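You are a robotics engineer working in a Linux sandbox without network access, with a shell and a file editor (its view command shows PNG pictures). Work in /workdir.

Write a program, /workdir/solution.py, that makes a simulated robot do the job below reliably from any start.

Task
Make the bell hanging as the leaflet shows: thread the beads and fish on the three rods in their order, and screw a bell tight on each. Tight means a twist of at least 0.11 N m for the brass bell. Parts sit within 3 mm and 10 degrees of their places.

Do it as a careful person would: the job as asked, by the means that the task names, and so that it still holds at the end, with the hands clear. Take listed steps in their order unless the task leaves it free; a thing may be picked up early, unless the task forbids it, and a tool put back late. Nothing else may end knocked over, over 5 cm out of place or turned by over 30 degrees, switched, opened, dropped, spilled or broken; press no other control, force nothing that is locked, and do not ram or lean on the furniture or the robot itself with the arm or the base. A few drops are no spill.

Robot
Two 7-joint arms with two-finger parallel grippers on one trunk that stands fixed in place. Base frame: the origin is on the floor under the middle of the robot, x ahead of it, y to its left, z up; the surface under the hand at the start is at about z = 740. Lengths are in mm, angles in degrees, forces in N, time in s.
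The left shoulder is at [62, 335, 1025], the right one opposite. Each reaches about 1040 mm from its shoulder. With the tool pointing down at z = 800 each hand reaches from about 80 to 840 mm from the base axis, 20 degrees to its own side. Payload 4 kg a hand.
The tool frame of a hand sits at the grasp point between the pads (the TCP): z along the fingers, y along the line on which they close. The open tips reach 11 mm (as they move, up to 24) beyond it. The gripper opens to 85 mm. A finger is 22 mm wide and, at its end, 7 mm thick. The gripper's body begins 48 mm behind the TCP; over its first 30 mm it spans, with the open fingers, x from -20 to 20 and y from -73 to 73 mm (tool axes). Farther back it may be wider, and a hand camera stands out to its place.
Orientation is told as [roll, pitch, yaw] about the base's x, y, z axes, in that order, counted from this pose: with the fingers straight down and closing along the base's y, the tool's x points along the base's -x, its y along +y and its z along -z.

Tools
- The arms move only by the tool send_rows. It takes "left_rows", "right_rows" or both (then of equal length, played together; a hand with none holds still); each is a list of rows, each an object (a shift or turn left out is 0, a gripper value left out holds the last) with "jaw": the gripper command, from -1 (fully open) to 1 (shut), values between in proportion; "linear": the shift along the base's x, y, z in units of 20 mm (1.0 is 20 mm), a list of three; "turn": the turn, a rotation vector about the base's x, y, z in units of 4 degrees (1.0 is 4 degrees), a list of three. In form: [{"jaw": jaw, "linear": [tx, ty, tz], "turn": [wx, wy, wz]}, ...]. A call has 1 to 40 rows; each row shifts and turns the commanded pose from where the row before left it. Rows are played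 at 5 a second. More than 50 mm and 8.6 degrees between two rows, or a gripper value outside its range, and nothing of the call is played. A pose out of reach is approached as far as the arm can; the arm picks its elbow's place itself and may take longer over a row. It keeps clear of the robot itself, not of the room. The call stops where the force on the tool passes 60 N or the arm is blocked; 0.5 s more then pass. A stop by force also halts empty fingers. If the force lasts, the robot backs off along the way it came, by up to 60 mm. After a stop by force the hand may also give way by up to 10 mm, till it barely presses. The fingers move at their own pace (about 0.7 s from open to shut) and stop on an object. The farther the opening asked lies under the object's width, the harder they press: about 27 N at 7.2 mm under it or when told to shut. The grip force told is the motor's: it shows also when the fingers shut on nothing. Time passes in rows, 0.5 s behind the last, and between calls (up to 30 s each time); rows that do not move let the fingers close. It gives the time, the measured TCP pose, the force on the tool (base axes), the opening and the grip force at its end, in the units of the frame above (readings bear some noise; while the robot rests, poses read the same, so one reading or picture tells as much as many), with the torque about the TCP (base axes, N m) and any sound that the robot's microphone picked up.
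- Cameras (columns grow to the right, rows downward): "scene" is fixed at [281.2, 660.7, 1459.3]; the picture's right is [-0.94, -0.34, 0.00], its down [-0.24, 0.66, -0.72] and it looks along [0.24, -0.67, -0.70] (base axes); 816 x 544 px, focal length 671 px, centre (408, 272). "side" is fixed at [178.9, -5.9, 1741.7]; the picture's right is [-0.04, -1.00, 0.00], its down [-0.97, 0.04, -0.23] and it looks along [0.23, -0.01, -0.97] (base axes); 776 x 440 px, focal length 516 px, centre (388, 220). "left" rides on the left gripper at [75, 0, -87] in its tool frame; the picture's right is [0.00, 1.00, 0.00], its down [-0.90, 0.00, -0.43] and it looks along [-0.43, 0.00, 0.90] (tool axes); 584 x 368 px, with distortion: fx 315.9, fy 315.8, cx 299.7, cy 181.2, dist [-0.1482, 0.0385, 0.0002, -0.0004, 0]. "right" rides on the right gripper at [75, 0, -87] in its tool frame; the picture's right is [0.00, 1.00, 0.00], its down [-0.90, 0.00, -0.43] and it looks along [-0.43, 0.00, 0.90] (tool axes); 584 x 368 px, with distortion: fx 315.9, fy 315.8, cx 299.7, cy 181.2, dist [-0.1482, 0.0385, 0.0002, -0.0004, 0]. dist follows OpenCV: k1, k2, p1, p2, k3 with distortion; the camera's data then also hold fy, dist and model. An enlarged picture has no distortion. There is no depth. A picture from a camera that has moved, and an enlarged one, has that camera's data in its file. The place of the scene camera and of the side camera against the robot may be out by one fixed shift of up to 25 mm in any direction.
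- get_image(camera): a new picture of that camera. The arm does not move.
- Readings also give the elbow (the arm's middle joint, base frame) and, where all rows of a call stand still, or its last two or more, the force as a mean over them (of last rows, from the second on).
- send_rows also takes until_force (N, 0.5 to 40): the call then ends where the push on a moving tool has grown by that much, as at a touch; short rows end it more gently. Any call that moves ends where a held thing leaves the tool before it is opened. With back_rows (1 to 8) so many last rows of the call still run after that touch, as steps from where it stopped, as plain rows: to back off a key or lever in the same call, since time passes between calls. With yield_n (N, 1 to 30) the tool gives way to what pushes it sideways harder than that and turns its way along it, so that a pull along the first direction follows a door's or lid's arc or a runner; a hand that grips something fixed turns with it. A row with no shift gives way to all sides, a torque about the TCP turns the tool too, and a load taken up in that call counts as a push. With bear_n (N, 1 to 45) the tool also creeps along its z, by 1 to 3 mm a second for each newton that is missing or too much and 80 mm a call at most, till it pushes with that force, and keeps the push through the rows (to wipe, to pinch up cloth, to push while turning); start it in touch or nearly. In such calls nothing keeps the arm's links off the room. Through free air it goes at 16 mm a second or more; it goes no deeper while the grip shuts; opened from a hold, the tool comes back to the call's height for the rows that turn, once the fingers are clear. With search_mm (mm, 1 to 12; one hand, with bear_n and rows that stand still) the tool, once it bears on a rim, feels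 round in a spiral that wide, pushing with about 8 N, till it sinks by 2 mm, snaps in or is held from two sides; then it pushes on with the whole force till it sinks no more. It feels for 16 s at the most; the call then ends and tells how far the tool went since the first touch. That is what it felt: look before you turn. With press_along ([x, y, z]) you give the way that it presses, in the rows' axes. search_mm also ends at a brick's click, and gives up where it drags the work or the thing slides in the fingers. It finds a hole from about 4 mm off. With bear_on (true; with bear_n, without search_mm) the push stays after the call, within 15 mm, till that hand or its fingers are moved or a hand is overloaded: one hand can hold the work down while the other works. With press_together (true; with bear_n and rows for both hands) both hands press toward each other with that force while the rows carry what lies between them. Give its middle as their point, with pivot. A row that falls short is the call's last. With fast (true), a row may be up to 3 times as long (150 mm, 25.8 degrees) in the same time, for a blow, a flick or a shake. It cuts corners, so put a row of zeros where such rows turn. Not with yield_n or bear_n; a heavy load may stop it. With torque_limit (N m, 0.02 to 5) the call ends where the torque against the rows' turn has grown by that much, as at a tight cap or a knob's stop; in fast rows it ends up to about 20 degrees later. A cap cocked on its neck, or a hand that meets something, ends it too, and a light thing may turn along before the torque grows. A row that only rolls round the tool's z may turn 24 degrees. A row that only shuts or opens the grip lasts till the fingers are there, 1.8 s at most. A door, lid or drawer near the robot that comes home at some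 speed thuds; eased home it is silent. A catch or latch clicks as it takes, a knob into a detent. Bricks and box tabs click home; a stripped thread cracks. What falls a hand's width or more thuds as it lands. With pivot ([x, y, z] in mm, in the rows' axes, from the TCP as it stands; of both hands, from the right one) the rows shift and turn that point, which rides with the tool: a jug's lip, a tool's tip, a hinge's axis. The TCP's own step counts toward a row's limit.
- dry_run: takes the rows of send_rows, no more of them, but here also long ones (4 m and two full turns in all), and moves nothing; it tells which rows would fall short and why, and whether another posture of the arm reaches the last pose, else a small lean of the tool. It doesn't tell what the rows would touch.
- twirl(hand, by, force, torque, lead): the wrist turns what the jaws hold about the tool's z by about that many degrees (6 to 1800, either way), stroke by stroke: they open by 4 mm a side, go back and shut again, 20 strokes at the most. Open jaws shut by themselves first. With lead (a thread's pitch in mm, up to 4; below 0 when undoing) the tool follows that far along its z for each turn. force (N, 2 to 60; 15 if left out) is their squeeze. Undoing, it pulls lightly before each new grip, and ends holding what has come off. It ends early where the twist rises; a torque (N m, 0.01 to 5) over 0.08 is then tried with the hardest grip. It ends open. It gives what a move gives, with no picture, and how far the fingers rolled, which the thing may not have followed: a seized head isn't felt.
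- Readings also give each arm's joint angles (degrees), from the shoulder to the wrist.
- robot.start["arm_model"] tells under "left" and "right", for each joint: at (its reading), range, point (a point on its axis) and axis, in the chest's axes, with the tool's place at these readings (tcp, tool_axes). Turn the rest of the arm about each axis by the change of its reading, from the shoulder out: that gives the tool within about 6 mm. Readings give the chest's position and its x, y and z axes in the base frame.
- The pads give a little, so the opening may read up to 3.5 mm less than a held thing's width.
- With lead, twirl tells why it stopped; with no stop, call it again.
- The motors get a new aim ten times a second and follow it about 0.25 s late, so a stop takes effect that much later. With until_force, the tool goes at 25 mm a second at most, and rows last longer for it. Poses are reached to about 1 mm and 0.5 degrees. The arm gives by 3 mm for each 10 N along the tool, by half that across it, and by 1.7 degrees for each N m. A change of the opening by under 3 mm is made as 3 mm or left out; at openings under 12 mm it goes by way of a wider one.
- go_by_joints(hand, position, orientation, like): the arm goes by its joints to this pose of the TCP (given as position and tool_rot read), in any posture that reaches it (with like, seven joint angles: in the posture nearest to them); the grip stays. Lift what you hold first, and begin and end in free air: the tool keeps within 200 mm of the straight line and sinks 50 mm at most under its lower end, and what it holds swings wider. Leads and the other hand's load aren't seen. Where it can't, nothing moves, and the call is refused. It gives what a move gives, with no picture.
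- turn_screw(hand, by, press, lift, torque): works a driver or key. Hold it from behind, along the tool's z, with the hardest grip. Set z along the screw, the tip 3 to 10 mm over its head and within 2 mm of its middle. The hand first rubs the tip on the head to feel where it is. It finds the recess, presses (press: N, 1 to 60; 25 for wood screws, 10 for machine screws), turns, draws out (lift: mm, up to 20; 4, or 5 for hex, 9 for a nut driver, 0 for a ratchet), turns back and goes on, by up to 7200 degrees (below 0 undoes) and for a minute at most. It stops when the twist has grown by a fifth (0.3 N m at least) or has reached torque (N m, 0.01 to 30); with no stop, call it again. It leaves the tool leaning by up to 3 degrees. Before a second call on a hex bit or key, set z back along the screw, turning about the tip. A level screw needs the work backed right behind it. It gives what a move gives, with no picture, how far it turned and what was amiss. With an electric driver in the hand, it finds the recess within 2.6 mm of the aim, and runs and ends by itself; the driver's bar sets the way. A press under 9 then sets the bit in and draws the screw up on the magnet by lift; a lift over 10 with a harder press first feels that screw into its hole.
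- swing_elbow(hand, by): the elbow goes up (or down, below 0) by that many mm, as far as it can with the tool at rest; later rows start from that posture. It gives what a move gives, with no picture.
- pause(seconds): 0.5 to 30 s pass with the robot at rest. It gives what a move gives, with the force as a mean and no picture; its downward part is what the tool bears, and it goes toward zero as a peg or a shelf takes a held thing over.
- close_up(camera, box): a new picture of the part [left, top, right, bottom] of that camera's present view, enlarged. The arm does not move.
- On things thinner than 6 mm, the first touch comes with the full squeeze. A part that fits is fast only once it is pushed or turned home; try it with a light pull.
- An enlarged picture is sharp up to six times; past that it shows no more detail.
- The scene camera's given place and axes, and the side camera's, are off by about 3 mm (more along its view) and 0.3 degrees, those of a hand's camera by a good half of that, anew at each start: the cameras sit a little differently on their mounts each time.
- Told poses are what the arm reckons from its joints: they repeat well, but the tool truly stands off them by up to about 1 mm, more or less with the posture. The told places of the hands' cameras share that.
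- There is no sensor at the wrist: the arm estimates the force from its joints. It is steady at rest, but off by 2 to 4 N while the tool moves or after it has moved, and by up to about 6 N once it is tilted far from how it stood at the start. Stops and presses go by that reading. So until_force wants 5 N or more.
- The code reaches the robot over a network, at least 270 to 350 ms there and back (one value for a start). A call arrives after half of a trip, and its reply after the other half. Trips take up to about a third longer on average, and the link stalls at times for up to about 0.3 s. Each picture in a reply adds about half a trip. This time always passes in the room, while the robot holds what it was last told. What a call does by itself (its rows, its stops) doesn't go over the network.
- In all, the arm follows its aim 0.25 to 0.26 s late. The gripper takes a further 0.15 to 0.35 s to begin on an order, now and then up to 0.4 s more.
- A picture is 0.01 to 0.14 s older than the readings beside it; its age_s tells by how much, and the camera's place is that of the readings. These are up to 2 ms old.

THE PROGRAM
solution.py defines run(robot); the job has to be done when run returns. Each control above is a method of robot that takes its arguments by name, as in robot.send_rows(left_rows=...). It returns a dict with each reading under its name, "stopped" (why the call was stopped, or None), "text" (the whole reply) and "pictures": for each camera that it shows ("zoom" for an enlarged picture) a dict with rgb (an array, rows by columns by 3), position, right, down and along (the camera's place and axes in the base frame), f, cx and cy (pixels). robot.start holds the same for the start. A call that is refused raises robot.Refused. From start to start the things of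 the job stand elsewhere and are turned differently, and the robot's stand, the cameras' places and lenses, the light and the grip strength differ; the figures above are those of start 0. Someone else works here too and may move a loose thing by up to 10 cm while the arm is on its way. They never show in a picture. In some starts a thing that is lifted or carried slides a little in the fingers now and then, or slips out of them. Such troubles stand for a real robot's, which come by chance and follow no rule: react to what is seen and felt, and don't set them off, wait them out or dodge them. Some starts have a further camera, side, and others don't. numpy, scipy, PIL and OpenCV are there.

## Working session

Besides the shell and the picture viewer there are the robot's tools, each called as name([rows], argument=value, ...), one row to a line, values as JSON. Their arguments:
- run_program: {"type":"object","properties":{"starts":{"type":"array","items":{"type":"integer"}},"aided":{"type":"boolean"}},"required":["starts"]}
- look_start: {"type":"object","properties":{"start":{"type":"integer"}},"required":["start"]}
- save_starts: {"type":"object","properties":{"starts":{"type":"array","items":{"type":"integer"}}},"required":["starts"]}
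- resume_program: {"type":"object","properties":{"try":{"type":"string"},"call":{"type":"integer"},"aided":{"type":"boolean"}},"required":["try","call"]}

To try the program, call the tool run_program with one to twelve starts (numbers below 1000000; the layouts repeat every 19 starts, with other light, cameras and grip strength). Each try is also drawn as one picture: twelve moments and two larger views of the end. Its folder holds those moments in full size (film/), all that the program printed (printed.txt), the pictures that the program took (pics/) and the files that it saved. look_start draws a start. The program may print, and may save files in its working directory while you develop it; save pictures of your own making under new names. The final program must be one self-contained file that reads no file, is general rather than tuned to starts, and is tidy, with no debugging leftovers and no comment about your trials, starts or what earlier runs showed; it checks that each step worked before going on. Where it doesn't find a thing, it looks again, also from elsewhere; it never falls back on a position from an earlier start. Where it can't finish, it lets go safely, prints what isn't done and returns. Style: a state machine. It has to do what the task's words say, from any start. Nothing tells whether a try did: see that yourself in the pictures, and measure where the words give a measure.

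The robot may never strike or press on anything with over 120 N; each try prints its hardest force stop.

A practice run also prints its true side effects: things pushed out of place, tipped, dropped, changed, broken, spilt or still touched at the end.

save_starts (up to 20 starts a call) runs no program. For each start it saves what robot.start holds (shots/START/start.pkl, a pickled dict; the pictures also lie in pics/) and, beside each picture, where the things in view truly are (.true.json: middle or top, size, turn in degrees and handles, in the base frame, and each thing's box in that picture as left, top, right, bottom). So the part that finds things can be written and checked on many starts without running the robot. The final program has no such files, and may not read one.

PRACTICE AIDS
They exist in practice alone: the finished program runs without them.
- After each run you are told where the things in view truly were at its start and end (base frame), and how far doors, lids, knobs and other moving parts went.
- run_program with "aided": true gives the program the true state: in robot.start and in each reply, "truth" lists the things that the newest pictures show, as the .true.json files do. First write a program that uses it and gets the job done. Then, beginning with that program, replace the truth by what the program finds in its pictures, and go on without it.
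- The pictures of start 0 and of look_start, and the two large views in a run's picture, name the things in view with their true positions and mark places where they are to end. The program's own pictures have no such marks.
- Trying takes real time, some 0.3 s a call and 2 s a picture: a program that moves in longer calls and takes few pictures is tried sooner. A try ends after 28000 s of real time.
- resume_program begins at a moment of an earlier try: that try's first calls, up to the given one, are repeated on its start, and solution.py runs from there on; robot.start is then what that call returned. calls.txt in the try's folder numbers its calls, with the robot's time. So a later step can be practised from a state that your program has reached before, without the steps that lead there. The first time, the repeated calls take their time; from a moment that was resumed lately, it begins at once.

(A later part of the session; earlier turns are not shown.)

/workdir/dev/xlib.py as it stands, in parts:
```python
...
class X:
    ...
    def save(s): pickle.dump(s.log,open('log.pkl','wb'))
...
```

```bash
cd /workdir && sed -n 1,330p src/p6_job.py
```

```text
# ---------------------------------------------------------------- the job

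STEPS = [("red bead", "left"), ("yellow bead", "middle"), ("red bead", "right"),
         ("green fish", "left"), ("orange fish", "middle"), ("green fish", "right"),
         ("yellow bead", "left"), ("white bead", "middle"), ("yellow bead", "right"),
         ("blue fish", "middle"), ("red bead", "middle"),
         ("bell", "left"), ("bell", "right"), ("bell", "middle")]
OVERVIEWS = [(380, 40, 5), (450, 150, 15), (330, -60, -5), (450, 0, 25)]       # x, y, pitch
SURVEYS = [[(-150, -100), (60, -100), (60, -300), (-150, -300), (-150, 100), (60, 100), (60, 300), (-150, 300)],
           [(-260, 0), (-50, 0), (150, 0), (150, 220), (100, 440), (-100, 440), (-50, 220), (-260, 220),
            (-260, -220), (-50, -220), (-100, -440), (100, -440), (150, -220)]]  # from the bar's middle
LOOKS = [(0, -8), (0, 5), (30, -8), (180, -8), (0, 20), (30, 5), (-30, 15), (0, 35)]    # yaw, pitch
NUDGES = [(0, 0), (0, 0), (-1.3, 0), (1.3, 0), (0, 1.2), (0, -1.2), (-2.4, 0), (2.4, 0)]   # tool x, y
TIGHT = 0.22                # N m
BELL_TRAVEL = 360 * BELL_SEAT / THREAD_PITCH        # degrees, from caught to tight
FREE_SKEW, CLAMPED_SKEW = 5.0, 7.0      # a fish that is turned more on its rod is set straight
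MOST_CREEP = 2.0            # of the bar along its holder
MOST_VISITS = 20            # of one state within one step


class State(Enum):
    READY = auto()
    FIND_BAR = auto()
    CALIBRATE = auto()
    SURVEY = auto()
    CHOOSE = auto()
    SEARCH = auto()
    LOOK = auto()
    GRASP = auto()
    PUSH_FREE = auto()
    SET_DOWN = auto()
    AIM = auto()
    THREAD = auto()
    CHECK = auto()
    TIGHTEN = auto()
    INSPECT = auto()
    LOOSEN = auto()
    STRAIGHTEN = auto()
    CENTRE = auto()
    NEXT = auto()
    RECOVER = auto()
    GIVE_UP = auto()
    FINISH = auto()
    DONE = auto()


# Where the job goes on, with an empty hand, after a move of that state has failed; else at CHOOSE.
TAKE_UP = {State.READY: State.READY, State.FIND_BAR: State.FIND_BAR, State.CALIBRATE: State.READY,
           State.SURVEY: State.SURVEY, State.THREAD: State.CHECK, State.CHECK: State.CHECK,
           **dict.fromkeys((State.TIGHTEN, State.INSPECT, State.LOOSEN, State.STRAIGHTEN, State.CENTRE), State.INSPECT)}


class Job:
    """The state machine: each state is the method of its name, and returns the state that follows."""

    def __init__(self, robot):
        self.robot = robot
        self.arms = [Arm(robot, side) for side in ("left", "right")]
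        self.todo, self.visits, self.failed = list(STEPS), Counter(), None
        self.screwed, self.tight = Counter(), set()
        self.bench, self.planner = None, None
        self.grip, self.hold, self.stuck = None, None, None
        self.tip, self.release, self.lost_at = None, None, None
        self.missing, self.unseen = [], 0       # threaded parts that did not show, and in how many looks running

    @property
    def kind(self):
        return self.todo[0][0]

    @property
    def rod(self):
        return self.todo[0][1]

    def run(self):
        state = State.READY
        while state is not State.DONE:
            if self.visits[state] >= MOST_VISITS:
                state = State.GIVE_UP
            self.visits[state] += 1
            try:
                state = getattr(self, state.name.lower())()
            except (Dropped, Blocked, self.robot.Refused) as trouble:
                state = self.after_trouble(state, trouble)
        self.report()

    def after_trouble(self, state, trouble):
        """The state that follows when a move of this one has failed."""
        dropped = isinstance(trouble, Dropped) and self.hold
        if dropped:
            self.hold, self.arm.load = None, np.zeros((0, 3))
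            self.lost_at, self.arm.aim = self.arm.pose.p, self.arm.pose
        if state in (State.GIVE_UP, State.FINISH):
            return state if self.visits[state] < 3 else State.DONE
        if state is not State.RECOVER:
            self.failed = state
        if dropped and self.failed is State.THREAD:
            self.put_on_rod()
            return State.CHECK
        return State.SEARCH if dropped else State.RECOVER

    def report(self):
        for kind, rod in self.todo:
            print(f"Not done: the {kind} on the {rod} rod.")
        for rod, place in self.missing:
            print(f"Not done: part {place + 1} of the {rod} rod was not to be seen at its place.")
        for rod in self.slack() if self.bench else ():
            print(f"Not done: the bell on the {rod} rod is not tight.")
        for rod, _, skew in self.bench.skews() if self.bench else ():
            if abs(skew) > 10:
                print(f"Not done: a fish on the {rod} rod stands {abs(skew):.0f} degrees askew.")

    # ------------------------------------------------------------ helpers

    def terrain(self):
        return Terrain(self.bench) if self.bench else None

    def use(self, arm):
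        """Makes this the working arm, with the other one out of its way."""
        if arm is not self.arm:
            self.arm.park(self.terrain())
            self.arm = arm
        return arm

    def visit(self, arm, poses):
        """Takes the arm to the first of the poses that it reaches; tells whether there was one."""
        terrain = self.terrain()
        for pose in poses:
            pose = terrain.raised_clear(pose, arm.points())
            if np.isfinite(arm.joints.strain(pose)):
                try:
                    self.use(arm).fly(pose, terrain)
                    return True
                except OutOfReach:
                    continue
        return False

    def views_over(self, places, turned=0.0):
        """Pictures from above of the places on the table, as far as an arm gets there."""
        views = []
        for place in places:
            point = np.r_[place[:2], MAT_Z]
            for arm in sorted(self.arms, key=lambda arm: -arm.sign * point[1] - 120 * (arm is self.arm)):
                if self.visit(arm, (arm.pose_to_see(point, 350, tool_turn((yaw + more) * arm.sign, pitch), (0, -11))
                                    for more in (turned, 0) for yaw, pitch in LOOKS)):
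                    views.append(arm.picture(point, 150))
                    break
        return views

    def look_over(self):
        """Measures the hanging from the front; returns the fish and bells (rod, place) that did not show."""
        bench, middle = self.bench, self.bench.bar.p + 55 * Z
        yaw = (0, 20, -20)[self.unseen % 3]
        if not any(self.visit(arm, (arm.pose_to_see(middle, 290, tool_turn(yaw * arm.sign, pitch), (0, -10))
                                    for pitch in (30, 20, 10)))
                   for arm in sorted(self.arms, key=lambda arm: arm is not self.arm)):
            raise OutOfReach("no arm gets in front of the hanging")
        self.arm.set_gap(85)
        bench.move_bar(levelled(bench.sight_bar(self.arm.picture(middle, 95), RODS), BAR_Z))
        return [(rod, place) for rod, stack in bench.stacks.items() for place, part in enumerate(stack)
                if part.shape is not BEAD and not bench.sight_part(rod, place, self.arm.picture(part.pose.p, 48))]

    def let_go(self):
        """Opens the hand and lifts it clear."""
        arm, opening = self.arm, self.hold.opening
        self.hold, arm.load = None, np.zeros((0, 3))
        arm.set_gap(opening)
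        arm.line(arm.joints.within_reach(arm.aim.shifted(15 * Z)), 8)

    def measure_hold(self):
        """Looks how the part sits in the hand; tells whether it showed."""
        def fitted(pose, doubt):
            return Part(self.grip.part.kind, view.tool @ pose).fitted([view], doubt, axes=view.tool.R)

        def worth(part):
            return part.merit * part.share ** 2

        arm, shape, held = self.arm, self.hold.shape, self.hold.held
        view = arm.picture(arm.pose.to_base(held.p), max(shape.radius + 8, 32))
        ray = unit(held.p - arm.mount.p)
        part = max((fitted(held.shifted(deeper * ray), (1.5, 0.8, 1.5, 1, 8, 1)) for deeper in (0, 2, 4)), key=worth)
        if part.share < 0.6 or shape is FISH:
            slid = (Pose(held.p + [x, 0, z], turn(Y, tilt) @ held.R)
                    for x, z, tilt in product((-4, 0, 4), (0, 4, 8), (-24, -10, 0, 10, 24)))
            part = max(part, *(fitted(pose, (3, 0.8, 3, 2, 12, 2)) for pose in slid), key=worth)
        if arm.gap < self.hold.width - 6:
            raise Dropped
        if part.share > 0.3:
            self.hold = replace(self.hold, held=view.tool.inverse() @ part.pose)
            arm.load = self.hold.held.to_base(shape.points)
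        return part.share > 0.3

    def entered(self):
        """Whether the rod is in the held part's hole, also if the part has slid in the fingers."""
        def depth():
            return self.tip[2] + self.hold.shape.half_height - self.arm.pose.to_base(self.hold.held.p)[2]

        least = 2.5 if self.hold.shape is BELL else 4.5
        return depth() > least or self.measure_hold() and depth() > least + 1

    def put_on_rod(self):
        """Counts the part as threaded, until it is checked."""
        shape = KINDS[self.kind][0]
        seat = self.bench.seat(self.rod, shape).shifted(BELL_SEAT * Z * (shape is BELL))
        self.bench.stacks[self.rod].append(Part(self.kind, seat))

    def slack(self):
        """The rods with a bell that is not tight."""
        return [rod for rod, stack in self.bench.stacks.items()
                if stack and stack[-1].shape is BELL and rod not in self.tight]

    def askew(self):
        """The fish that are to be set straight, the one that is turned most first."""
        return sorted(((rod, place, skew) for rod, place, skew in self.bench.skews()
                       if abs(skew) > (CLAMPED_SKEW if rod in self.tight else FREE_SKEW)),
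                      key=lambda fish: -abs(fish[2]))

    def reach_for_bell(self, rod):
        """Brings the open fingers down round the bell on this rod; returns the tool pose there."""
        arm, tool = self.planner.twirling(self.bench.stacks[rod][-1], self.arm)
        self.use(arm).set_gap(BELL.width + 12)
        if arm.drifted():
            arm.go_home(self.terrain())
        arm.fly(tool.backed(30), self.terrain())
        arm.settle(tool.backed(20))
        if arm.line(arm.aim.backed(-20), 3, until_force=8):
            raise Blocked("the hand met something over the bell")
        return tool

    def centre_on(self, tool):
        """Brings the hand back onto the axis of this pose, however it is rolled and has followed the thread."""
        arm = self.arm
        along = np.clip(tool.to_local(arm.pose.p)[2], 0, BELL_SEAT)
        centred = Pose(tool.backed(-along).p, turn(swing(arm.aim.R[:, 2], tool.R[:, 2])) @ arm.aim.R)
        if np.linalg.norm(arm.pose.p - centred.p) > 1.0:
            arm.settle(centred)

    def run_down(self, rod, tool):
        """Spins the bell down its thread in free strokes from this pose, till it is nearly seated."""
        arm, stopped = self.arm, None
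        while not stopped and self.screwed[rod] + STROKE < 0.9 * BELL_TRAVEL:
            arm.set_gap(0)
            if abs(arm.gap - BELL.width) > 4:
                raise Blocked("the bell is not between the fingers")
            stopped = arm.roll(STROKE, THREAD_PITCH, torque_limit=3 * TIGHT)
            rolled = turn_of(tool.R.T @ arm.aim.R)[2]
            self.screwed[rod] += rolled
            arm.set_gap(BELL.width + 10)
            arm.roll(-rolled)
            self.centre_on(tool)

    def twirl_tight(self, rod, tool):
        """Turns the bell on till the twist rises; tells whether it rose to the torque asked for."""
        for _ in range(12):
            stopped = self.arm.twirl(STROKE, TIGHT)
            self.screwed[rod] += self.arm.reply["fingers rolled"]
            if stopped:
                return "torque asked for" in stopped
            self.centre_on(tool)
        return False

    def leave_bell(self):
        arm = self.arm
        arm.set_gap(BELL.width + 12)
        arm.line(arm.joints.within_reach(arm.aim.shifted(35 * Z)), 8)

    # ------------------------------------------------------------ states: getting to know the table

    def ready(self):
        for arm in self.arms:
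            arm.go_home()
            arm.park(None)
        return State.FIND_BAR

    def find_bar(self):
        """Looks for the bar over the whole table: at first, and when it is no longer at its place."""
        x, y, pitch = OVERVIEWS[(self.visits[State.FIND_BAR] - 1) % len(OVERVIEWS)]
        self.arm.fly(Pose(np.array([x, y * self.arm.sign, 1110.0]), tool_turn(0, pitch)), self.terrain())
        bar = find_bar(self.arm.picture())
        if bar is None:
            return State.FIND_BAR
        if self.bench and self.bench.leaflet:
            self.bench.move_bar(bar)
            return State.AIM if self.hold else State.CHOOSE
        self.bench = Bench(bar)
        self.planner = Planner(self.bench, self.arms)
        return State.CALIBRATE

    def calibrate(self):
        for arm in self.arms:
            point, views = self.bench.bar.p + 20 * Z, []
            for yaw, distance in ((10, 360), (100, 290), (190, 360), (280, 290), (10, 250)):
                if self.visit(arm, (arm.pose_to_see(point, distance, tool_turn(yaw * arm.sign, pitch), (0, -8))
                                    for pitch in (0, -15, 15, -30, 30))):
                    views.append(arm.picture(point, 105))
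            if len(views) < 2:
                return State.FIND_BAR
            bar, mount, share = calibrate(self.bench.bar, arm.mount, views)
            if share < 0.45:
                return State.FIND_BAR
            self.bench.bar, arm.mount = levelled(bar, BAR_Z), mount
        return State.SURVEY

    def survey(self):
        middle = self.bench.bar.p
        views = self.views_over([middle[:2] + offset for offset in SURVEYS[0]], 60 * (self.visits[State.SURVEY] - 1))
        if self.visit(self.arm, [Pose(np.array([middle[0] - back, middle[1], 1050.0]), tool_turn(0, 28))
                                 for back in np.roll((130, 30, 80), -self.visits[State.SURVEY])]):
            views.append(self.arm.picture())
        if not self.bench.find_fixtures(views):
            return State.SURVEY
        self.bench.update(views[:-1])
        return State.CHOOSE

    def search(self):
        """Looks for a part that has gone: round where it was lost, then over the whole table."""
        bench, visit, lost_at, self.lost_at = self.bench, self.visits[State.SEARCH], self.lost_at, None
        self.arm.set_gap(85)
        if lost_at is None:
            rounds = [[bench.bar.p[:2] + offset] for offset in SURVEYS[visit % 2]]
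        else:
            rounds = [[lost_at - 55 * Y, lost_at + 55 * Y]]
            if bench.skews() and over(bench.bar, BAR_SIZE, lost_at, 50):     # it may have struck the work
                self.look_over()
        for places in rounds:
            bench.update(self.views_over(places, 70 * (visit // 2 % 4)))
            if sum(part.kind == self.kind for part in bench.loose) >= sum(kind == self.kind for kind, _ in self.todo):
                return State.CHOOSE
        return State.SEARCH if visit < 3 else State.CHOOSE
```

```bash
cd /workdir && sed -n 331,600p src/p6_job.py
```

```text
    # ------------------------------------------------------------ states: taking a part

    def choose(self):
        """Picks the part to take next: one for the rod, or else a neighbour that is in its way."""
        bench = self.bench
        parts = sorted((part for part in bench.loose if part.kind == self.kind),
                       key=lambda part: (part.failures, np.linalg.norm(part.pose.p - bench.rod_tip(self.rod))))
        parts = [part for part in parts if part.pose.p[2] > BAR_Z and over(bench.bar, BAR_SIZE, part.pose.p, 15)
                 and part.failures < 6] or parts       # one that has fallen on the bar goes first
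        if not parts:
            return State.SEARCH
        grips = []
        for part in parts:
            grips += filter(None, [self.planner.grip(part, self.rod, self.arm)])
            if grips and grips[-1].cost < 4:
                break
        if not grips and self.visits[State.SEARCH]:
            neighbours = [other for other in bench.loose if other not in parts
                          and any(np.linalg.norm(other.pose.p - part.pose.p) < 80 for part in parts)]
            grips += filter(None, (self.planner.grip(part, None, self.arm) for part in neighbours))
        if not grips:
            self.stuck = parts[self.visits[State.SEARCH] % len(parts)]
            self.planner.shunned, self.lost_at = [], self.stuck.pose.p
            return State.PUSH_FREE if self.visits[State.SEARCH] else State.SEARCH
        self.grip = min(grips, key=lambda grip: grip.cost + 6 * grip.part.failures)
        return State.LOOK

    def look(self):
        """Measures the part and its surroundings from two places, and plans the grip anew."""
        arm, part, tool = self.use(self.grip.arm), self.grip.part, self.grip.tool
        point, yaw, views = part.pose.p, tool.lean_and_yaw()[1], []
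        arm.set_gap(85)
        if arm.drifted():
            arm.go_home(self.terrain())
        turns = [tool_turn(yaw + (0, 50, -50)[part.failures % 3]), tool.R,
                 *(tool_turn(other * arm.sign, pitch) for other, pitch in LOOKS)]
        if self.visit(arm, (arm.pose_to_see(point, 260, R, (14, -16)) for R in turns)):
            views += [arm.picture(point, 115), arm.picture(point, 42)]
        if self.visit(arm, (tool.backed(back) for back in (76, 55))):
            views.append(arm.picture(point, 42))
        self.bench.update(views)
        part = next((other for other in self.bench.loose if other.kind == part.kind and other.overlaps(part)), None)
        if part is None:
            self.lost_at = point
            return State.CHOOSE if any(other.kind == self.kind for other in self.bench.loose) else State.SEARCH
        if part.failures % 4 == 3:
            self.stuck = part
            return State.PUSH_FREE
        self.grip = self.planner.grip(part, self.grip.rod, arm)
        return State.GRASP if self.grip else State.CHOOSE

    def grasp(self):
        arm, part, hold = self.use(self.grip.arm), self.grip.part, self.grip.hold
        self.planner.shunned.append((arm, self.grip.tool))
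        arm.set_gap(hold.opening)
        arm.fly(self.grip.tool.backed(35), self.terrain())
        seen = part.fitted([arm.picture(part.pose.p, 42)], (2, 2, 0.5, 2, 2, 3))
        if seen.share < 0.35 or np.linalg.norm(seen.pose.p - part.pose.p) > 3:
            self.planner.shunned.pop()
            part.failures += 1
            return State.LOOK
        tool = self.grip.tool.shifted(0.7 * (seen.pose.p - part.pose.p) * [1, 1, 0])
        arm.line(tool.backed(30))
        arm.line(tool, 4, until_force=10)
        if np.linalg.norm(arm.pose.p - tool.p) < 3.5:
            arm.set_gap(0)
        if not -4.5 < arm.gap - hold.width < 3:
            part.failures += 1
            arm.set_gap(hold.opening)
            arm.line(tool.backed(35), 10)
            return State.LOOK
        self.planner.shunned.pop()
        self.bench.loose.remove(part)
        self.hold, arm.load = hold, hold.held.to_base(hold.shape.points)
        arm.line(arm.aim.shifted(12 * Z), 6)
        return State.AIM if self.grip.rod else State.SET_DOWN

    def push_free(self):
        """Pushes a part that the hand does not get hold of a little way into the open."""
        part, self.lost_at = self.stuck, self.stuck.pose.p
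        part.failures += 1
        push = self.planner.pushing(part, self.arm)
        if push:
            arm, start, end = push
            self.use(arm).set_gap(0)
            arm.fly(start.backed(35), self.terrain())
            arm.settle(start.backed(25))
            if not arm.line(arm.aim.backed(-25), 4, until_force=10):
                arm.line(arm.aim.shifted(end.p - start.p), 3, until_force=8)
                self.lost_at = part.pose.p + arm.pose.p - start.p
            arm.line(arm.aim.shifted(4 * unit(start.p - end.p)))
            arm.line(arm.joints.within_reach(arm.aim.backed(70)), 10)
        return State.SEARCH

    def set_down(self):
        """Stands the part on a free spot of the mat, to take it in another way or with the other arm."""
        arm, kind, terrain = self.arm, self.grip.part.kind, self.terrain()
        self.measure_hold()
        pose = self.planner.setting_down(arm, kind, self.hold, self.grip.rod, terrain)
        if pose is None:
            self.hold = self.grip.hold
            pose = self.grip.tool.shifted(Z) @ self.hold.held
        tool = self.hold.tool_for(pose)
        self.planner.shunned.append((arm, tool))
        arm.fly(tool.shifted(15 * Z), terrain)
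        self.planner.shunned.pop()
        arm.line(tool, 2, until_force=7)
        self.bench.loose.append(Part(kind, pose, failures=self.grip.part.failures))
        self.let_go()
        return State.CHOOSE

    # ------------------------------------------------------------ states: putting it on its rod

    def aim(self):
        """Holds the part beside the rod's tip and measures both from that one place."""
        arm, terrain = self.arm, self.terrain()
        pose = self.planner.threading(arm, self.hold, self.rod, terrain)[0] if self.hold.threadable() else None
        tip = self.bench.rod_tip(self.rod)
        if pose is None or not self.visit(arm, [self.hold.hover(pose, tip)]):
            return State.SET_DOWN
        view = arm.picture((arm.pose.to_base(self.hold.held.p) + tip) / 2, 48)
        if not self.measure_hold():
            return State.SET_DOWN
        view.hide(arm.pose.to_base(arm.load), 1.5)
        self.tip = self.bench.sight_tip(self.rod, view)
        if self.tip is None:
            return State.AIM if self.visits[State.AIM] % 2 else State.FIND_BAR
        self.release = self.planner.threading(arm, self.hold, self.rod, self.terrain())[0]
        return State.THREAD if self.release and self.hold.threadable() else State.SET_DOWN

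    def thread(self):
        arm, hold = self.arm, self.hold
        touching = hold.tool_for(Pose(self.tip + hold.shape.half_height * Z, self.release.R))
        nudge = NUDGES[(self.visits[State.THREAD] - 1) % len(NUDGES)]
        touching = touching.shifted(touching.R[:, :2] @ nudge * [1, 1, 0])
        way = self.bench.rod_tip(self.rod)[2] + hold.shape.half_height - self.release.p[2]
        arm.line(arm.joints.within_reach(touching.at_height(arm.aim.p[2])), 15)
        arm.settle(touching.shifted(4 * Z))
        end = arm.aim.at_height(touching.p[2] - way - 1.0 * (hold.shape is BELL))
        stopped = arm.line(end.at_height(max(end.p[2], touching.p[2] - 8)), 1.5, until_force=8)
        if stopped and not self.entered():
            arm.line(arm.aim.at_height(touching.p[2] + 8), 4)
            return State.AIM
        if not stopped and hold.shape is not BELL:
            arm.line(end, 4, until_force=10)
        self.put_on_rod()
        self.let_go()
        return State.CHECK

    def check(self):
        """Looks whether the part sits at its place on the rod; if it does not show, also from other sides."""
        arm, bench, stack = self.arm, self.bench, self.bench.stacks[self.rod]
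        seat, yaw = stack[-1].pose.p, arm.pose.lean_and_yaw()[1]
        arm.line(arm.joints.within_reach(arm.aim.at_height(max(arm.aim.p[2], bench.rod_tip(self.rod)[2] + 30))))
        for turned in (0, 70, -70):
            turns = [turn(Z, turned) @ arm.aim.R, tool_turn(yaw + turned),
                     *(tool_turn((other + turned) * arm.sign, pitch) for other, pitch in LOOKS)]
            self.visit(arm, (arm.pose_to_see(seat, 190, R, (0, -3)) for R in turns))
            view, bar = arm.picture(seat, 48), bench.bar
            bench.move_bar(levelled(bench.sight_bar(view, [self.rod]), BAR_Z))
            if bench.sight_part(self.rod, len(stack) - 1, view):
                if stack[-1].shape is BELL:
                    return State.TIGHTEN
                return State.INSPECT if self.askew() else State.NEXT
            bench.move_bar(bar)
        stack.pop()
        self.lost_at = seat
        return State.SEARCH

    def tighten(self):
        """Screws a slack bell down until the wrist feels the torque; an early stop is tried again."""
        rod = self.slack()[0]
        stack, tool = self.bench.stacks[rod], self.reach_for_bell(rod)
        self.run_down(rod, tool)
        if self.twirl_tight(rod, tool) and (self.screwed[rod] > 0.9 * BELL_TRAVEL or self.visits[State.TIGHTEN] > 2):
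            stack[-1].pose = self.bench.seat(rod, BELL, len(stack) - 1)
            self.tight.add(rod)
        self.leave_bell()
        return State.INSPECT

    def inspect(self):
        """Looks over the hanging from the front, for parts that are gone, fish askew and a bar that has crept."""
        self.missing = self.look_over()
        self.unseen = self.unseen + 1 if self.missing else 0
        if 0 < self.unseen < 3:
            return State.INSPECT
        newest = (self.rod, len(self.bench.stacks[self.rod]) - 1)
        if self.kind == "bell" and newest in self.missing and self.rod in self.slack():
            self.missing.remove(newest)
            return State.CHECK
        if self.askew() and not self.missing and self.visits[State.STRAIGHTEN] + self.visits[State.LOOSEN] < 12:
            return State.LOOSEN if self.askew()[0][0] in self.tight else State.STRAIGHTEN
        if self.slack():
            return State.TIGHTEN
        crept = self.tight and abs(self.bench.creep()) > MOST_CREEP
        return State.CENTRE if crept and self.visits[State.CENTRE] < 2 else State.NEXT

    def loosen(self):
        """Eases the bell that clamps a fish askew."""
        rod = self.askew()[0][0]
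        self.tight.remove(rod)
        self.reach_for_bell(rod)
        self.arm.twirl(-100, 3 * TIGHT)
        self.leave_bell()
        return State.INSPECT

    def straighten(self):
        """Pushes a fish on its rod toward the line of the bar, a little farther with each visit."""
        rod, place, skew = self.askew()[0]
        stack, way = self.bench.stacks[rod], -np.sign(skew)
        by = min(abs(skew) + min(self.visits[State.STRAIGHTEN] - 1, 3), 20)
        pose = stack[place].pose @ Pose(0 * Z, turn(Z, way * by))
        arm, before, touching = self.planner.straightening(rod, pose, way, self.arm)
        self.use(arm).set_gap(STRADDLE)
        arm.fly(before, self.terrain())
        if not arm.line(touching, 2, until_force=6):
            arm.settle(touching)
        stack[place].pose = pose
        arm.line(before, 8)
        return State.INSPECT

    def centre(self):
        """Slides the bar back along its holder, by a tight bell."""
        self.reach_for_bell("right" if "right" in self.tight else "left")
        arm, bench = self.arm, self.bench
        back = -bench.creep() * bench.holder.R[:, 1]
        arm.set_gap(0)
        arm.line(arm.aim.shifted(back), 2, until_force=10)
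        bench.move_bar(bench.bar.shifted(back))
        self.leave_bell()
        return State.INSPECT

    def next(self):
        self.todo.pop(0)
        self.visits.clear()
        self.planner.shunned, self.lost_at, self.unseen = [], None, 0
        return State.CHOOSE if self.todo else State.FINISH

    # ------------------------------------------------------------ states: mishaps and the end

    def recover(self):
        """Backs off after a move that failed, and takes the step up again."""
        arm = self.arm
        arm.aim = arm.pose
        if not self.hold:
            arm.set_gap(arm.gap + 12)
        arm.line(arm.joints.within_reach(arm.aim.shifted(40 * Z)), 10)
        if self.hold:
            return State.AIM if self.grip.rod else State.SET_DOWN
        return TAKE_UP.get(self.failed, State.CHOOSE)

    def give_up(self):
        """Puts down what the hand holds: on a free spot, or failing that, straight below."""
        if self.hold and self.visits[State.GIVE_UP] == 1:
            self.grip.rod = None
            self.set_down()
        elif self.hold:
            self.arm.line(self.arm.pose.at_height(TABLE_Z), 4, until_force=7)
            self.let_go()
        return State.FINISH

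    def finish(self):
        self.arm.park(self.terrain())
        return State.DONE


def run(robot):
    Job(robot).run()
```

```bash
cd /workdir && python - <<'P'
import ast,re,collections
src=open('solution.py').read()
t=ast.parse(src)
names=collections.Counter(re.findall(r'[A-Za-z_][A-Za-z_0-9]*',src))
defs=[]
for n in ast.walk(t):
    if isinstance(n,(ast.FunctionDef,ast.ClassDef)): defs.append(n.name)
    if isinstance(n,ast.Assign):
        for tg in n.targets:
            for m in ast.walk(tg):
                if isinstance(m,ast.Name): defs.append(m.id)
                if isinstance(m,ast.Attribute): defs.append(m.attr)
    if isinstance(n,(ast.Import,ast.ImportFrom)):
        defs+= [a.asname or a.name for a in n.names]
print(sorted({d for d in defs if names[d]<2}))
# unused locals / args
for f in ast.walk(t):
    if isinstance(f,ast.FunctionDef):
        st={m.id for m in ast.walk(f) if isinstance(m,ast.Name) and isinstance(m.ctx,ast.Store)}|{a.arg for a in f.args.args}
        ld={m.id for m in ast.walk(f) if isinstance(m,ast.Name) and isinstance(m.ctx,ast.Load)}
        u=st-ld-{'_','self'}
        if u: print(f.name,u)
P
grep -n "print(\|open(\|truth\|TODO\|debug" solution.py; md5sum solution.py; cp solution.py /tmp/final_040.py; rm -rf /tmp/src_040; cp -r src /tmp/src_040; for s in 400 401 402 403 404 405; do echo $s $((s%19)); done; df -h /workdir | tail -1
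```

```text
['__matmul__', '__post_init__', 'check', 'choose', 'finish', 'give_up', 'grasp', 'inspect', 'look', 'loosen', 'push_free', 'ready', 'recover', 'search', 'straighten', 'survey', 'tighten']
562:    def footprint(self, points):
583:            inside = around.footprint(inner @ R.T)
584:            rim = around.footprint(outer @ R.T) & ~inside
820:        wood[~plan.footprint(self.mat.to_base(rectangle(MAT_SIZE, -6)))] = -1
824:            wood[plan.footprint(self.strips[-1].to_base(rectangle(size, 10)))] = -1
998:            np.maximum(heights, points[:, 2].max(), out=heights, where=self.plan.footprint(points))
1001:            under = self.plan.footprint(sheet.to_base(rectangle(LEAFLET_SIZE, 6) + LEAFLET_SIZE[0] / 2 * X))
1711:            print(f"Not done: the {kind} on the {rod} rod.")
1713:            print(f"Not done: part {place + 1} of the {rod} rod was not to be seen at its place.")
1715:            print(f"Not done: the bell on the {rod} rod is not tight.")
1718:                print(f"Not done: a fish on the {rod} rod stands {abs(skew):.0f} degrees askew.")
ed47794665bd853e54aec0109ac626d1  solution.py
400 1
401 2
402 3
403 4
404 5
405 6
/dev/vda        252G  7.2G   75G   9% /
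```

run_program(starts=[400,401,402,403,404,405], aided=false)

```text
start 400: the program ran to its end; ended at 1625 s after 730 calls; force stops 0; side effects: none; picture: runs/040_start400/film.png
truly, at the start (base frame, mm): red barrel bead middle [570.0, -195.0, 756.0], turned -90.0 degrees; green fish middle [586.0, -79.0, 762.0], turned -150.0 degrees; yellow barrel bead middle [625.0, 72.0, 756.0], turned -69.0 degrees; yellow barrel bead middle [630.0, -205.0, 756.0], turned -90.0 degrees; orange fish middle [689.0, 222.0, 772.0], turned -13.0 degrees; white barrel bead middle [573.0, -157.0, 756.0], turned -26.0 degrees; blue fish middle [563.0, 77.0, 762.0], turned 118.0 degrees; red barrel bead middle [565.0, 137.0, 756.0], turned 31.0 degrees; red barrel bead middle [524.0, -74.0, 756.0], turned 141.0 degrees; green fish middle [503.0, 199.0, 762.0], turned 114.0 degrees; yellow barrel bead middle [682.0, 361.0, 751.0], turned 150.0 degrees; brass bell middle [672.0, -167.0, 768.0], turned 85.0 degrees; brass bell middle [554.0, -239.0, 768.0], turned -177.0 degrees; brass bell middle [829.0, -12.0, 768.0], turned -83.0 degrees; bell peg strip middle [665.0, -280.0, 757.0], turned -90.0 degrees; fish peg strip middle [665.0, 210.0, 763.0], turned -90.0 degrees
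truly, at the end (base frame, mm): red barrel bead middle [701.0, -81.0, 785.0], turned -118.0 degrees; green fish middle [701.0, 94.0, 808.0], turned -90.0 degrees; yellow barrel bead middle [701.0, 9.0, 785.0], turned -61.0 degrees; yellow barrel bead middle [700.0, 99.0, 831.0], turned -140.0 degrees; orange fish middle [701.0, 4.0, 808.0], turned -90.0 degrees; white barrel bead middle [700.0, 9.0, 831.0], turned -36.0 degrees; blue fish middle [701.0, 4.0, 854.0], turned -91.0 degrees; red barrel bead middle [701.0, 100.0, 785.0], turned 39.0 degrees; red barrel bead middle [701.0, 9.0, 877.0], turned 132.0 degrees; green fish middle [702.0, -86.0, 808.0], turned -89.0 degrees; yellow barrel bead middle [702.0, -81.0, 831.0], turned 99.0 degrees; brass bell middle [701.0, -81.0, 860.0], turned 69.0 degrees; brass bell middle [701.0, 9.0, 906.0], turned 88.0 degrees; brass bell middle [701.0, 99.0, 860.0], turned -92.0 degrees

start 401: the program ran to its end; ended at 1505 s after 781 calls; force stops 0; side effects: none; picture: runs/040_start401/film.png
truly, at the start (base frame, mm): red barrel bead middle [320.0, -71.0, 756.0], turned -118.0 degrees; green fish middle [283.0, 143.0, 762.0], turned -153.0 degrees; yellow barrel bead middle [531.0, 99.0, 756.0], turned 31.0 degrees; yellow barrel bead middle [372.0, -148.0, 756.0], turned 89.0 degrees; orange fish middle [349.0, 166.0, 762.0], turned -88.0 degrees; white barrel bead middle [330.0, -141.0, 756.0], turned -161.0 degrees; blue fish middle [344.0, 31.0, 762.0], turned -147.0 degrees; red barrel bead middle [530.0, 363.0, 756.0], turned -4.0 degrees; red barrel bead middle [264.0, 45.0, 756.0], turned -128.0 degrees; green fish middle [570.0, 221.0, 762.0], turned 169.0 degrees; yellow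 barrel bead middle [286.0, 345.0, 756.0], turned 152.0 degrees; brass bell middle [323.0, -219.0, 778.0], turned -109.0 degrees; brass bell middle [417.0, -194.0, 768.0], turned 149.0 degrees; brass bell middle [609.0, 87.0, 755.0], turned -113.0 degrees; bell peg strip middle [415.0, -230.0, 757.0], turned -90.0 degrees; fish peg strip middle [415.0, 260.0, 763.0], turned -90.0 degrees
truly, at the end (base frame, mm): red barrel bead middle [451.0, -30.0, 785.0], turned -122.0 degrees; green fish middle [450.0, -35.0, 808.0], turned -90.0 degrees; yellow barrel bead middle [450.0, 60.0, 785.0], turned 21.0 degrees; yellow barrel bead middle [450.0, -29.0, 831.0], turned 92.0 degrees; orange fish middle [451.0, 55.0, 808.0], turned -88.0 degrees; white barrel bead middle [450.0, 60.0, 831.0], turned 177.0 degrees; blue fish middle [450.0, 54.0, 854.0], turned -90.0 degrees; red barrel bead middle [450.0, 60.0, 877.0], turned -32.0 degrees; red barrel bead middle [449.0, 150.0, 785.0], turned -94.0 degrees; green fish middle [450.0, 145.0, 808.0], turned -89.0 degrees; yellow barrel bead middle [449.0, 150.0, 831.0], turned 146.0 degrees; brass bell middle [450.0, -30.0, 860.0], turned -127.0 degrees; brass bell middle [450.0, 150.0, 860.0], turned 126.0 degrees; brass bell middle [450.0, 60.0, 906.0], turned -106.0 degrees; fish peg strip middle [415.0, 260.0, 763.0], turned -90.0 degrees; bell peg strip middle [415.0, -230.0, 757.0], turned -90.0 degrees

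start 402: the program ran to its end; ended at 1581 s after 801 calls; force stops 0; side effects: none; picture: runs/040_start402/film.png
truly, at the start (base frame, mm): red barrel bead middle [301.0, -174.0, 756.0], turned 10.0 degrees; green fish middle [504.0, 282.0, 762.0], turned -124.0 degrees; yellow barrel bead middle [337.0, 36.0, 756.0], turned -72.0 degrees; yellow barrel bead middle [424.0, -182.0, 756.0], turned 28.0 degrees; orange fish middle [325.0, 376.0, 747.0], turned -20.0 degrees; white barrel bead middle [368.0, -134.0, 756.0], turned 103.0 degrees; blue fish middle [316.0, 190.0, 772.0], turned -164.0 degrees; red barrel bead middle [377.0, 388.0, 748.0], turned 156.0 degrees; red barrel bead middle [267.0, -215.0, 756.0], turned -109.0 degrees; green fish middle [535.0, -6.0, 762.0], turned -147.0 degrees; yellow barrel bead middle [554.0, 138.0, 756.0], turned 135.0 degrees; brass bell middle [335.0, -241.0, 768.0], turned -118.0 degrees; brass bell middle [425.0, -230.0, 764.0], turned -177.0 degrees; brass bell middle [343.0, -58.0, 768.0], turned -171.0 degrees; hanging bar middle [450.0, 10.0, 825.0], turned -90.0 degrees; bell peg strip middle [415.0, -280.0, 757.0], turned -90.0 degrees
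truly, at the end (base frame, mm): red barrel bead middle [450.0, 100.0, 785.0], turned -3.0 degrees; green fish middle [451.0, -86.0, 808.0], turned -89.0 degrees; yellow barrel bead middle [450.0, 10.0, 785.0], turned -75.0 degrees; yellow barrel bead middle [451.0, -80.0, 831.0], turned 13.0 degrees; orange fish middle [451.0, 5.0, 808.0], turned -88.0 degrees; white barrel bead middle [450.0, 10.0, 831.0], turned 107.0 degrees; blue fish middle [450.0, 4.0, 854.0], turned -91.0 degrees; red barrel bead middle [450.0, 10.0, 877.0], turned 140.0 degrees; red barrel bead middle [451.0, -80.0, 785.0], turned -122.0 degrees; green fish middle [450.0, 94.0, 808.0], turned -90.0 degrees; yellow barrel bead middle [449.0, 100.0, 831.0], turned 148.0 degrees; brass bell middle [451.0, -80.0, 860.0], turned -126.0 degrees; brass bell middle [450.0, 10.0, 906.0], turned -178.0 degrees; brass bell middle [450.0, 100.0, 860.0], turned 164.0 degrees; bell peg strip middle [415.0, -280.0, 757.0], turned -90.0 degrees; fish peg strip middle [415.0, 210.0, 763.0], turned -90.0 degrees

start 403: the program ran to its end; ended at 1458 s after 744 calls; force stops 0; side effects: none; picture: runs/040_start403/film.png
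truly, at the start (base frame, mm): red barrel bead middle [377.0, -160.0, 756.0], turned 115.0 degrees; green fish middle [474.0, 319.0, 747.0], turned -9.0 degrees; yellow barrel bead middle [543.0, 228.0, 756.0], turned 80.0 degrees; yellow barrel bead middle [445.0, -185.0, 756.0], turned 4.0 degrees; orange fish middle [426.0, 120.0, 769.0], turned -96.0 degrees; white barrel bead middle [371.0, -227.0, 756.0], turned 58.0 degrees; blue fish middle [350.0, -23.0, 762.0], turned 134.0 degrees; red barrel bead middle [301.0, 112.0, 756.0], turned 121.0 degrees; red barrel bead middle [624.0, -160.0, 756.0], turned -98.0 degrees; green fish middle [369.0, 77.0, 762.0], turned 3.0 degrees; yellow barrel bead middle [433.0, 243.0, 756.0], turned -114.0 degrees; brass bell middle [411.0, -311.0, 778.0], turned -91.0 degrees; brass bell middle [481.0, -305.0, 778.0], turned -156.0 degrees; brass bell middle [609.0, -372.0, 768.0], turned 106.0 degrees; bell peg strip middle [465.0, -330.0, 757.0], turned -90.0 degrees; fish peg strip middle [465.0, 160.0, 763.0], turned -90.0 degrees
truly, at the end (base frame, mm): red barrel bead middle [500.0, -129.0, 785.0], turned 124.0 degrees; green fish middle [501.0, -134.0, 808.0], turned -89.0 degrees; yellow barrel bead middle [500.0, -38.0, 785.0], turned 89.0 degrees; yellow barrel bead middle [501.0, -128.0, 831.0], turned 17.0 degrees; orange fish middle [500.0, -44.0, 808.0], turned -90.0 degrees; white barrel bead middle [500.0, -39.0, 831.0], turned 79.0 degrees; blue fish middle [500.0, -44.0, 854.0], turned -90.0 degrees; red barrel bead middle [499.0, 51.0, 785.0], turned 131.0 degrees; red barrel bead middle [500.0, -38.0, 877.0], turned -107.0 degrees; green fish middle [499.0, 46.0, 808.0], turned -90.0 degrees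; yellow barrel bead middle [499.0, 51.0, 831.0], turned -102.0 degrees; brass bell middle [500.0, -129.0, 860.0], turned -115.0 degrees; brass bell middle [499.0, 51.0, 860.0], turned 177.0 degrees; brass bell middle [500.0, -39.0, 906.0], turned 74.0 degrees; bell peg strip middle [465.0, -330.0, 757.0], turned -90.0 degrees

start 404: the program ran to its end; ended at 1349 s after 703 calls; force stops 0; side effects: none; picture: runs/040_start404/film.png
truly, at the start (base frame, mm): red barrel bead middle [310.0, -100.0, 756.0], turned -29.0 degrees; green fish middle [467.0, 314.0, 762.0], turned -172.0 degrees; yellow barrel bead middle [297.0, 326.0, 756.0], turned 95.0 degrees; yellow barrel bead middle [435.0, -128.0, 756.0], turned 57.0 degrees; orange fish middle [481.0, 408.0, 760.0], turned 45.0 degrees; white barrel bead middle [335.0, -167.0, 756.0], turned -152.0 degrees; blue fish middle [263.0, 74.0, 762.0], turned 95.0 degrees; red barrel bead middle [354.0, 142.0, 756.0], turned -3.0 degrees; red barrel bead middle [560.0, 100.0, 756.0], turned -28.0 degrees; green fish middle [567.0, 152.0, 762.0], turned -149.0 degrees; yellow barrel bead middle [272.0, 203.0, 756.0], turned 50.0 degrees; brass bell middle [358.0, -221.0, 778.0], turned -108.0 degrees; brass bell middle [381.0, -65.0, 768.0], turned -122.0 degrees; brass bell middle [273.0, -257.0, 768.0], turned -4.0 degrees; bell peg strip middle [415.0, -230.0, 757.0], turned -90.0 degrees; hanging bar middle [450.0, 60.0, 825.0], turned -90.0 degrees
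truly, at the end (base frame, mm): red barrel bead middle [451.0, -30.0, 785.0], turned -18.0 degrees; green fish middle [450.0, -35.0, 808.0], turned -90.0 degrees; yellow barrel bead middle [451.0, -30.0, 831.0], turned 87.0 degrees; yellow barrel bead middle [450.0, 60.0, 785.0], turned 31.0 degrees; orange fish middle [450.0, 54.0, 808.0], turned -92.0 degrees; white barrel bead middle [450.0, 59.0, 831.0], turned -144.0 degrees; blue fish middle [450.0, 54.0, 854.0], turned -90.0 degrees; red barrel bead middle [450.0, 149.0, 785.0], turned 2.0 degrees; red barrel bead middle [451.0, 60.0, 877.0], turned -48.0 degrees; green fish middle [450.0, 144.0, 808.0], turned -90.0 degrees; yellow barrel bead middle [450.0, 150.0, 831.0], turned 48.0 degrees; brass bell middle [450.0, -30.0, 860.0], turned -127.0 degrees; brass bell middle [450.0, 150.0, 860.0], turned -132.0 degrees; brass bell middle [450.0, 60.0, 906.0], turned -35.0 degrees; fish peg strip middle [415.0, 260.0, 763.0], turned -90.0 degrees; bell peg strip middle [415.0, -230.0, 757.0], turned -90.0 degrees

start 405: the program ran to its end; ended at 1607 s after 806 calls; force stops 0; side effects: none; picture: runs/040_start405/film.png
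truly, at the start (base frame, mm): red barrel bead middle [305.0, -66.0, 756.0], turned -15.0 degrees; green fish middle [395.0, 355.0, 762.0], turned -180.0 degrees; yellow barrel bead middle [346.0, 123.0, 756.0], turned 82.0 degrees; yellow barrel bead middle [347.0, -26.0, 756.0], turned -20.0 degrees; orange fish middle [258.0, 299.0, 762.0], turned 83.0 degrees; white barrel bead middle [415.0, -59.0, 756.0], turned -70.0 degrees; blue fish middle [604.0, 343.0, 747.0], turned -52.0 degrees; red barrel bead middle [365.0, 221.0, 756.0], turned -88.0 degrees; red barrel bead middle [534.0, -67.0, 756.0], turned -136.0 degrees; green fish middle [292.0, 187.0, 762.0], turned 139.0 degrees; yellow barrel bead middle [377.0, 445.0, 756.0], turned 95.0 degrees; brass bell middle [400.0, -105.0, 768.0], turned 89.0 degrees; brass bell middle [326.0, -138.0, 768.0], turned -1.0 degrees; brass bell middle [260.0, -39.0, 768.0], turned 4.0 degrees; fish peg strip middle [415.0, 310.0, 763.0], turned -90.0 degrees; hanging bar middle [450.0, 110.0, 825.0], turned -90.0 degrees
truly, at the end (base frame, mm): red barrel bead middle [450.0, 111.0, 877.0], turned -12.0 degrees; green fish middle [451.0, 15.0, 808.0], turned -88.0 degrees; yellow barrel bead middle [450.0, 111.0, 785.0], turned 87.0 degrees; yellow barrel bead middle [451.0, 21.0, 831.0], turned -11.0 degrees; orange fish middle [450.0, 106.0, 808.0], turned -90.0 degrees; white barrel bead middle [450.0, 111.0, 831.0], turned -59.0 degrees; blue fish middle [450.0, 105.0, 854.0], turned -90.0 degrees; red barrel bead middle [449.0, 202.0, 785.0], turned -93.0 degrees; red barrel bead middle [451.0, 21.0, 785.0], turned -135.0 degrees; green fish middle [450.0, 196.0, 808.0], turned -89.0 degrees; yellow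 barrel bead middle [450.0, 201.0, 831.0], turned 104.0 degrees; brass bell middle [450.0, 21.0, 860.0], turned 86.0 degrees; brass bell middle [450.0, 111.0, 906.0], turned 4.0 degrees; brass bell middle [449.0, 201.0, 860.0], turned -13.0 degrees; fish peg strip middle [415.0, 310.0, 763.0], turned -90.0 degrees; bell peg strip middle [415.0, -180.0, 757.0], turned -90.0 degrees
```

```bash
cd /workdir && md5sum solution.py /tmp/final_040.py && for s in 400 401 402 403 404 405; do echo "== $s: printed: $(cat runs/040_start$s/printed.txt | wc -c) bytes"; cat runs/040_start$s/printed.txt | head -5; done; ls runs/040_start400 | head; grep -n twirl runs/040_start400/calls.txt | head -20
```

```text
ed47794665bd853e54aec0109ac626d1  solution.py
ed47794665bd853e54aec0109ac626d1  /tmp/final_040.py
== 400: printed: 0 bytes
== 401: printed: 0 bytes
== 402: printed: 0 bytes
== 403: printed: 0 bytes
== 404: printed: 0 bytes
== 405: printed: 0 bytes
calls.txt
film
film.png
pics
printed.txt
solution.py
536:536 1133.4 s twirl
539:539 1160.3 s twirl
622:622 1344.0 s twirl
623:623 1369.1 s twirl
711:711 1572.1 s twirl
715:715 1601.7 s twirl
```

View /workdir/runs/040_start400/film.png

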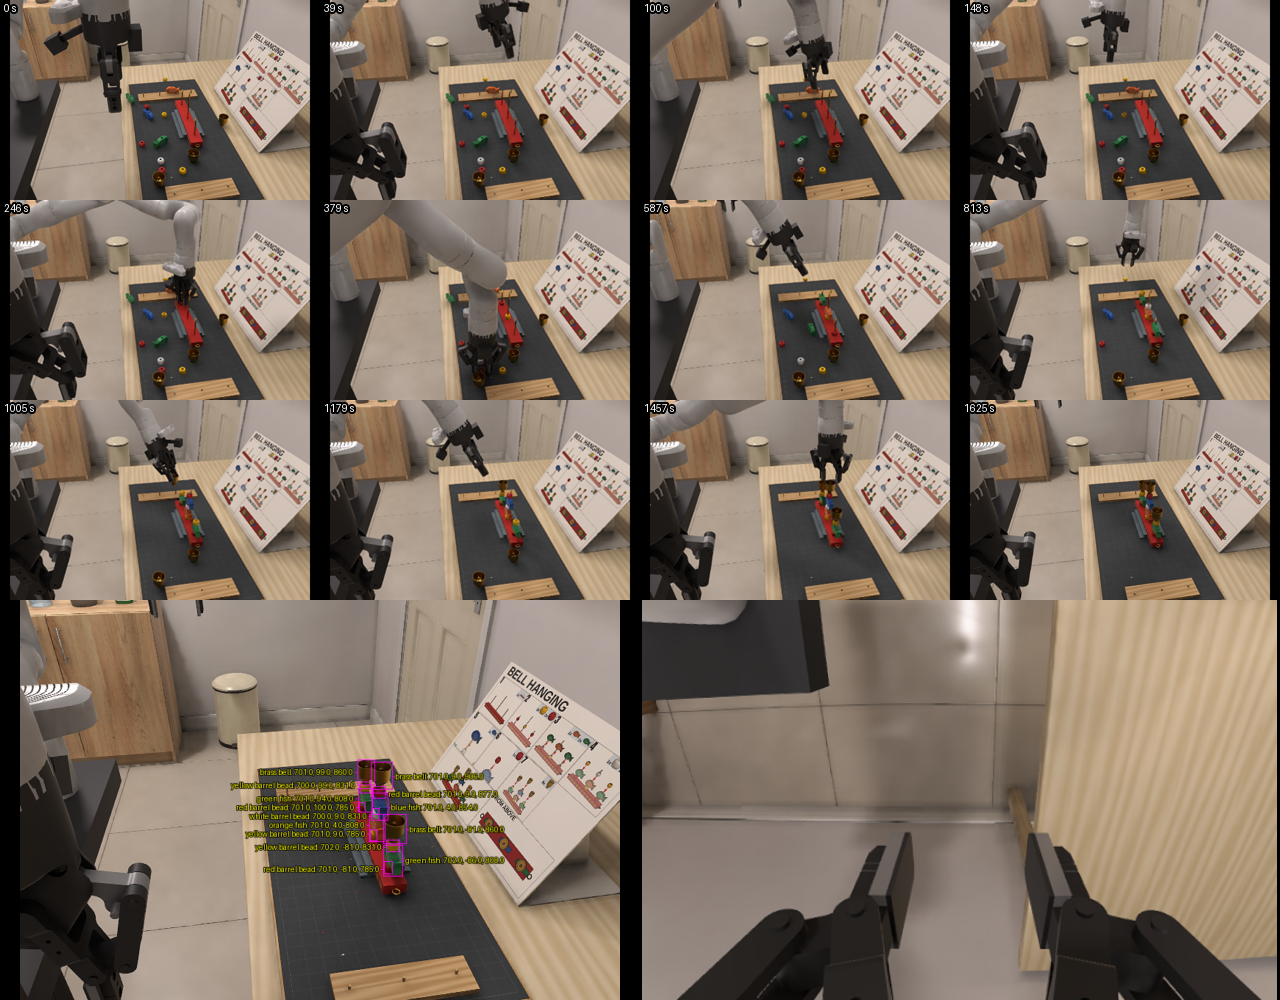

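```bash
cd /workdir && ls runs/040_start400/film && python - <<'P'
from PIL import Image
import glob
fs=sorted(glob.glob('runs/040_start400/film/*.png'))
ims=[Image.open(f) for f in fs]
print([(f.split('/')[-1],i.size) for f,i in zip(fs,ims)])
sel=[ims[0],ims[3],ims[6],ims[11]]
W,H=sel[0].size
out=Image.new('RGB',(1280,900))
for k,i in enumerate(sel):
    c=i.crop((int(W*0.38),int(H*0.62),int(W*0.78),H)).resize((640,450),Image.LANCZOS)
    out.paste(c,((k%2)*640,(k//2)*450))
out.save('view/speck400.png')
P
```

```text
00_0s.png
01_39s.png
02_100s.png
03_148s.png
04_246s.png
05_379s.png
06_587s.png
07_813s.png
08_1005s.png
09_1179s.png
10_1457s.png
11_1625s.png
[('00_0s.png', (640, 400)), ('01_39s.png', (640, 400)), ('02_100s.png', (640, 400)), ('03_148s.png', (640, 400)), ('04_246s.png', (640, 400)), ('05_379s.png', (640, 400)), ('06_587s.png', (640, 400)), ('07_813s.png', (640, 400)), ('08_1005s.png', (640, 400)), ('09_1179s.png', (640, 400)), ('10_1457s.png', (640, 400)), ('11_1625s.png', (640, 400))]
```

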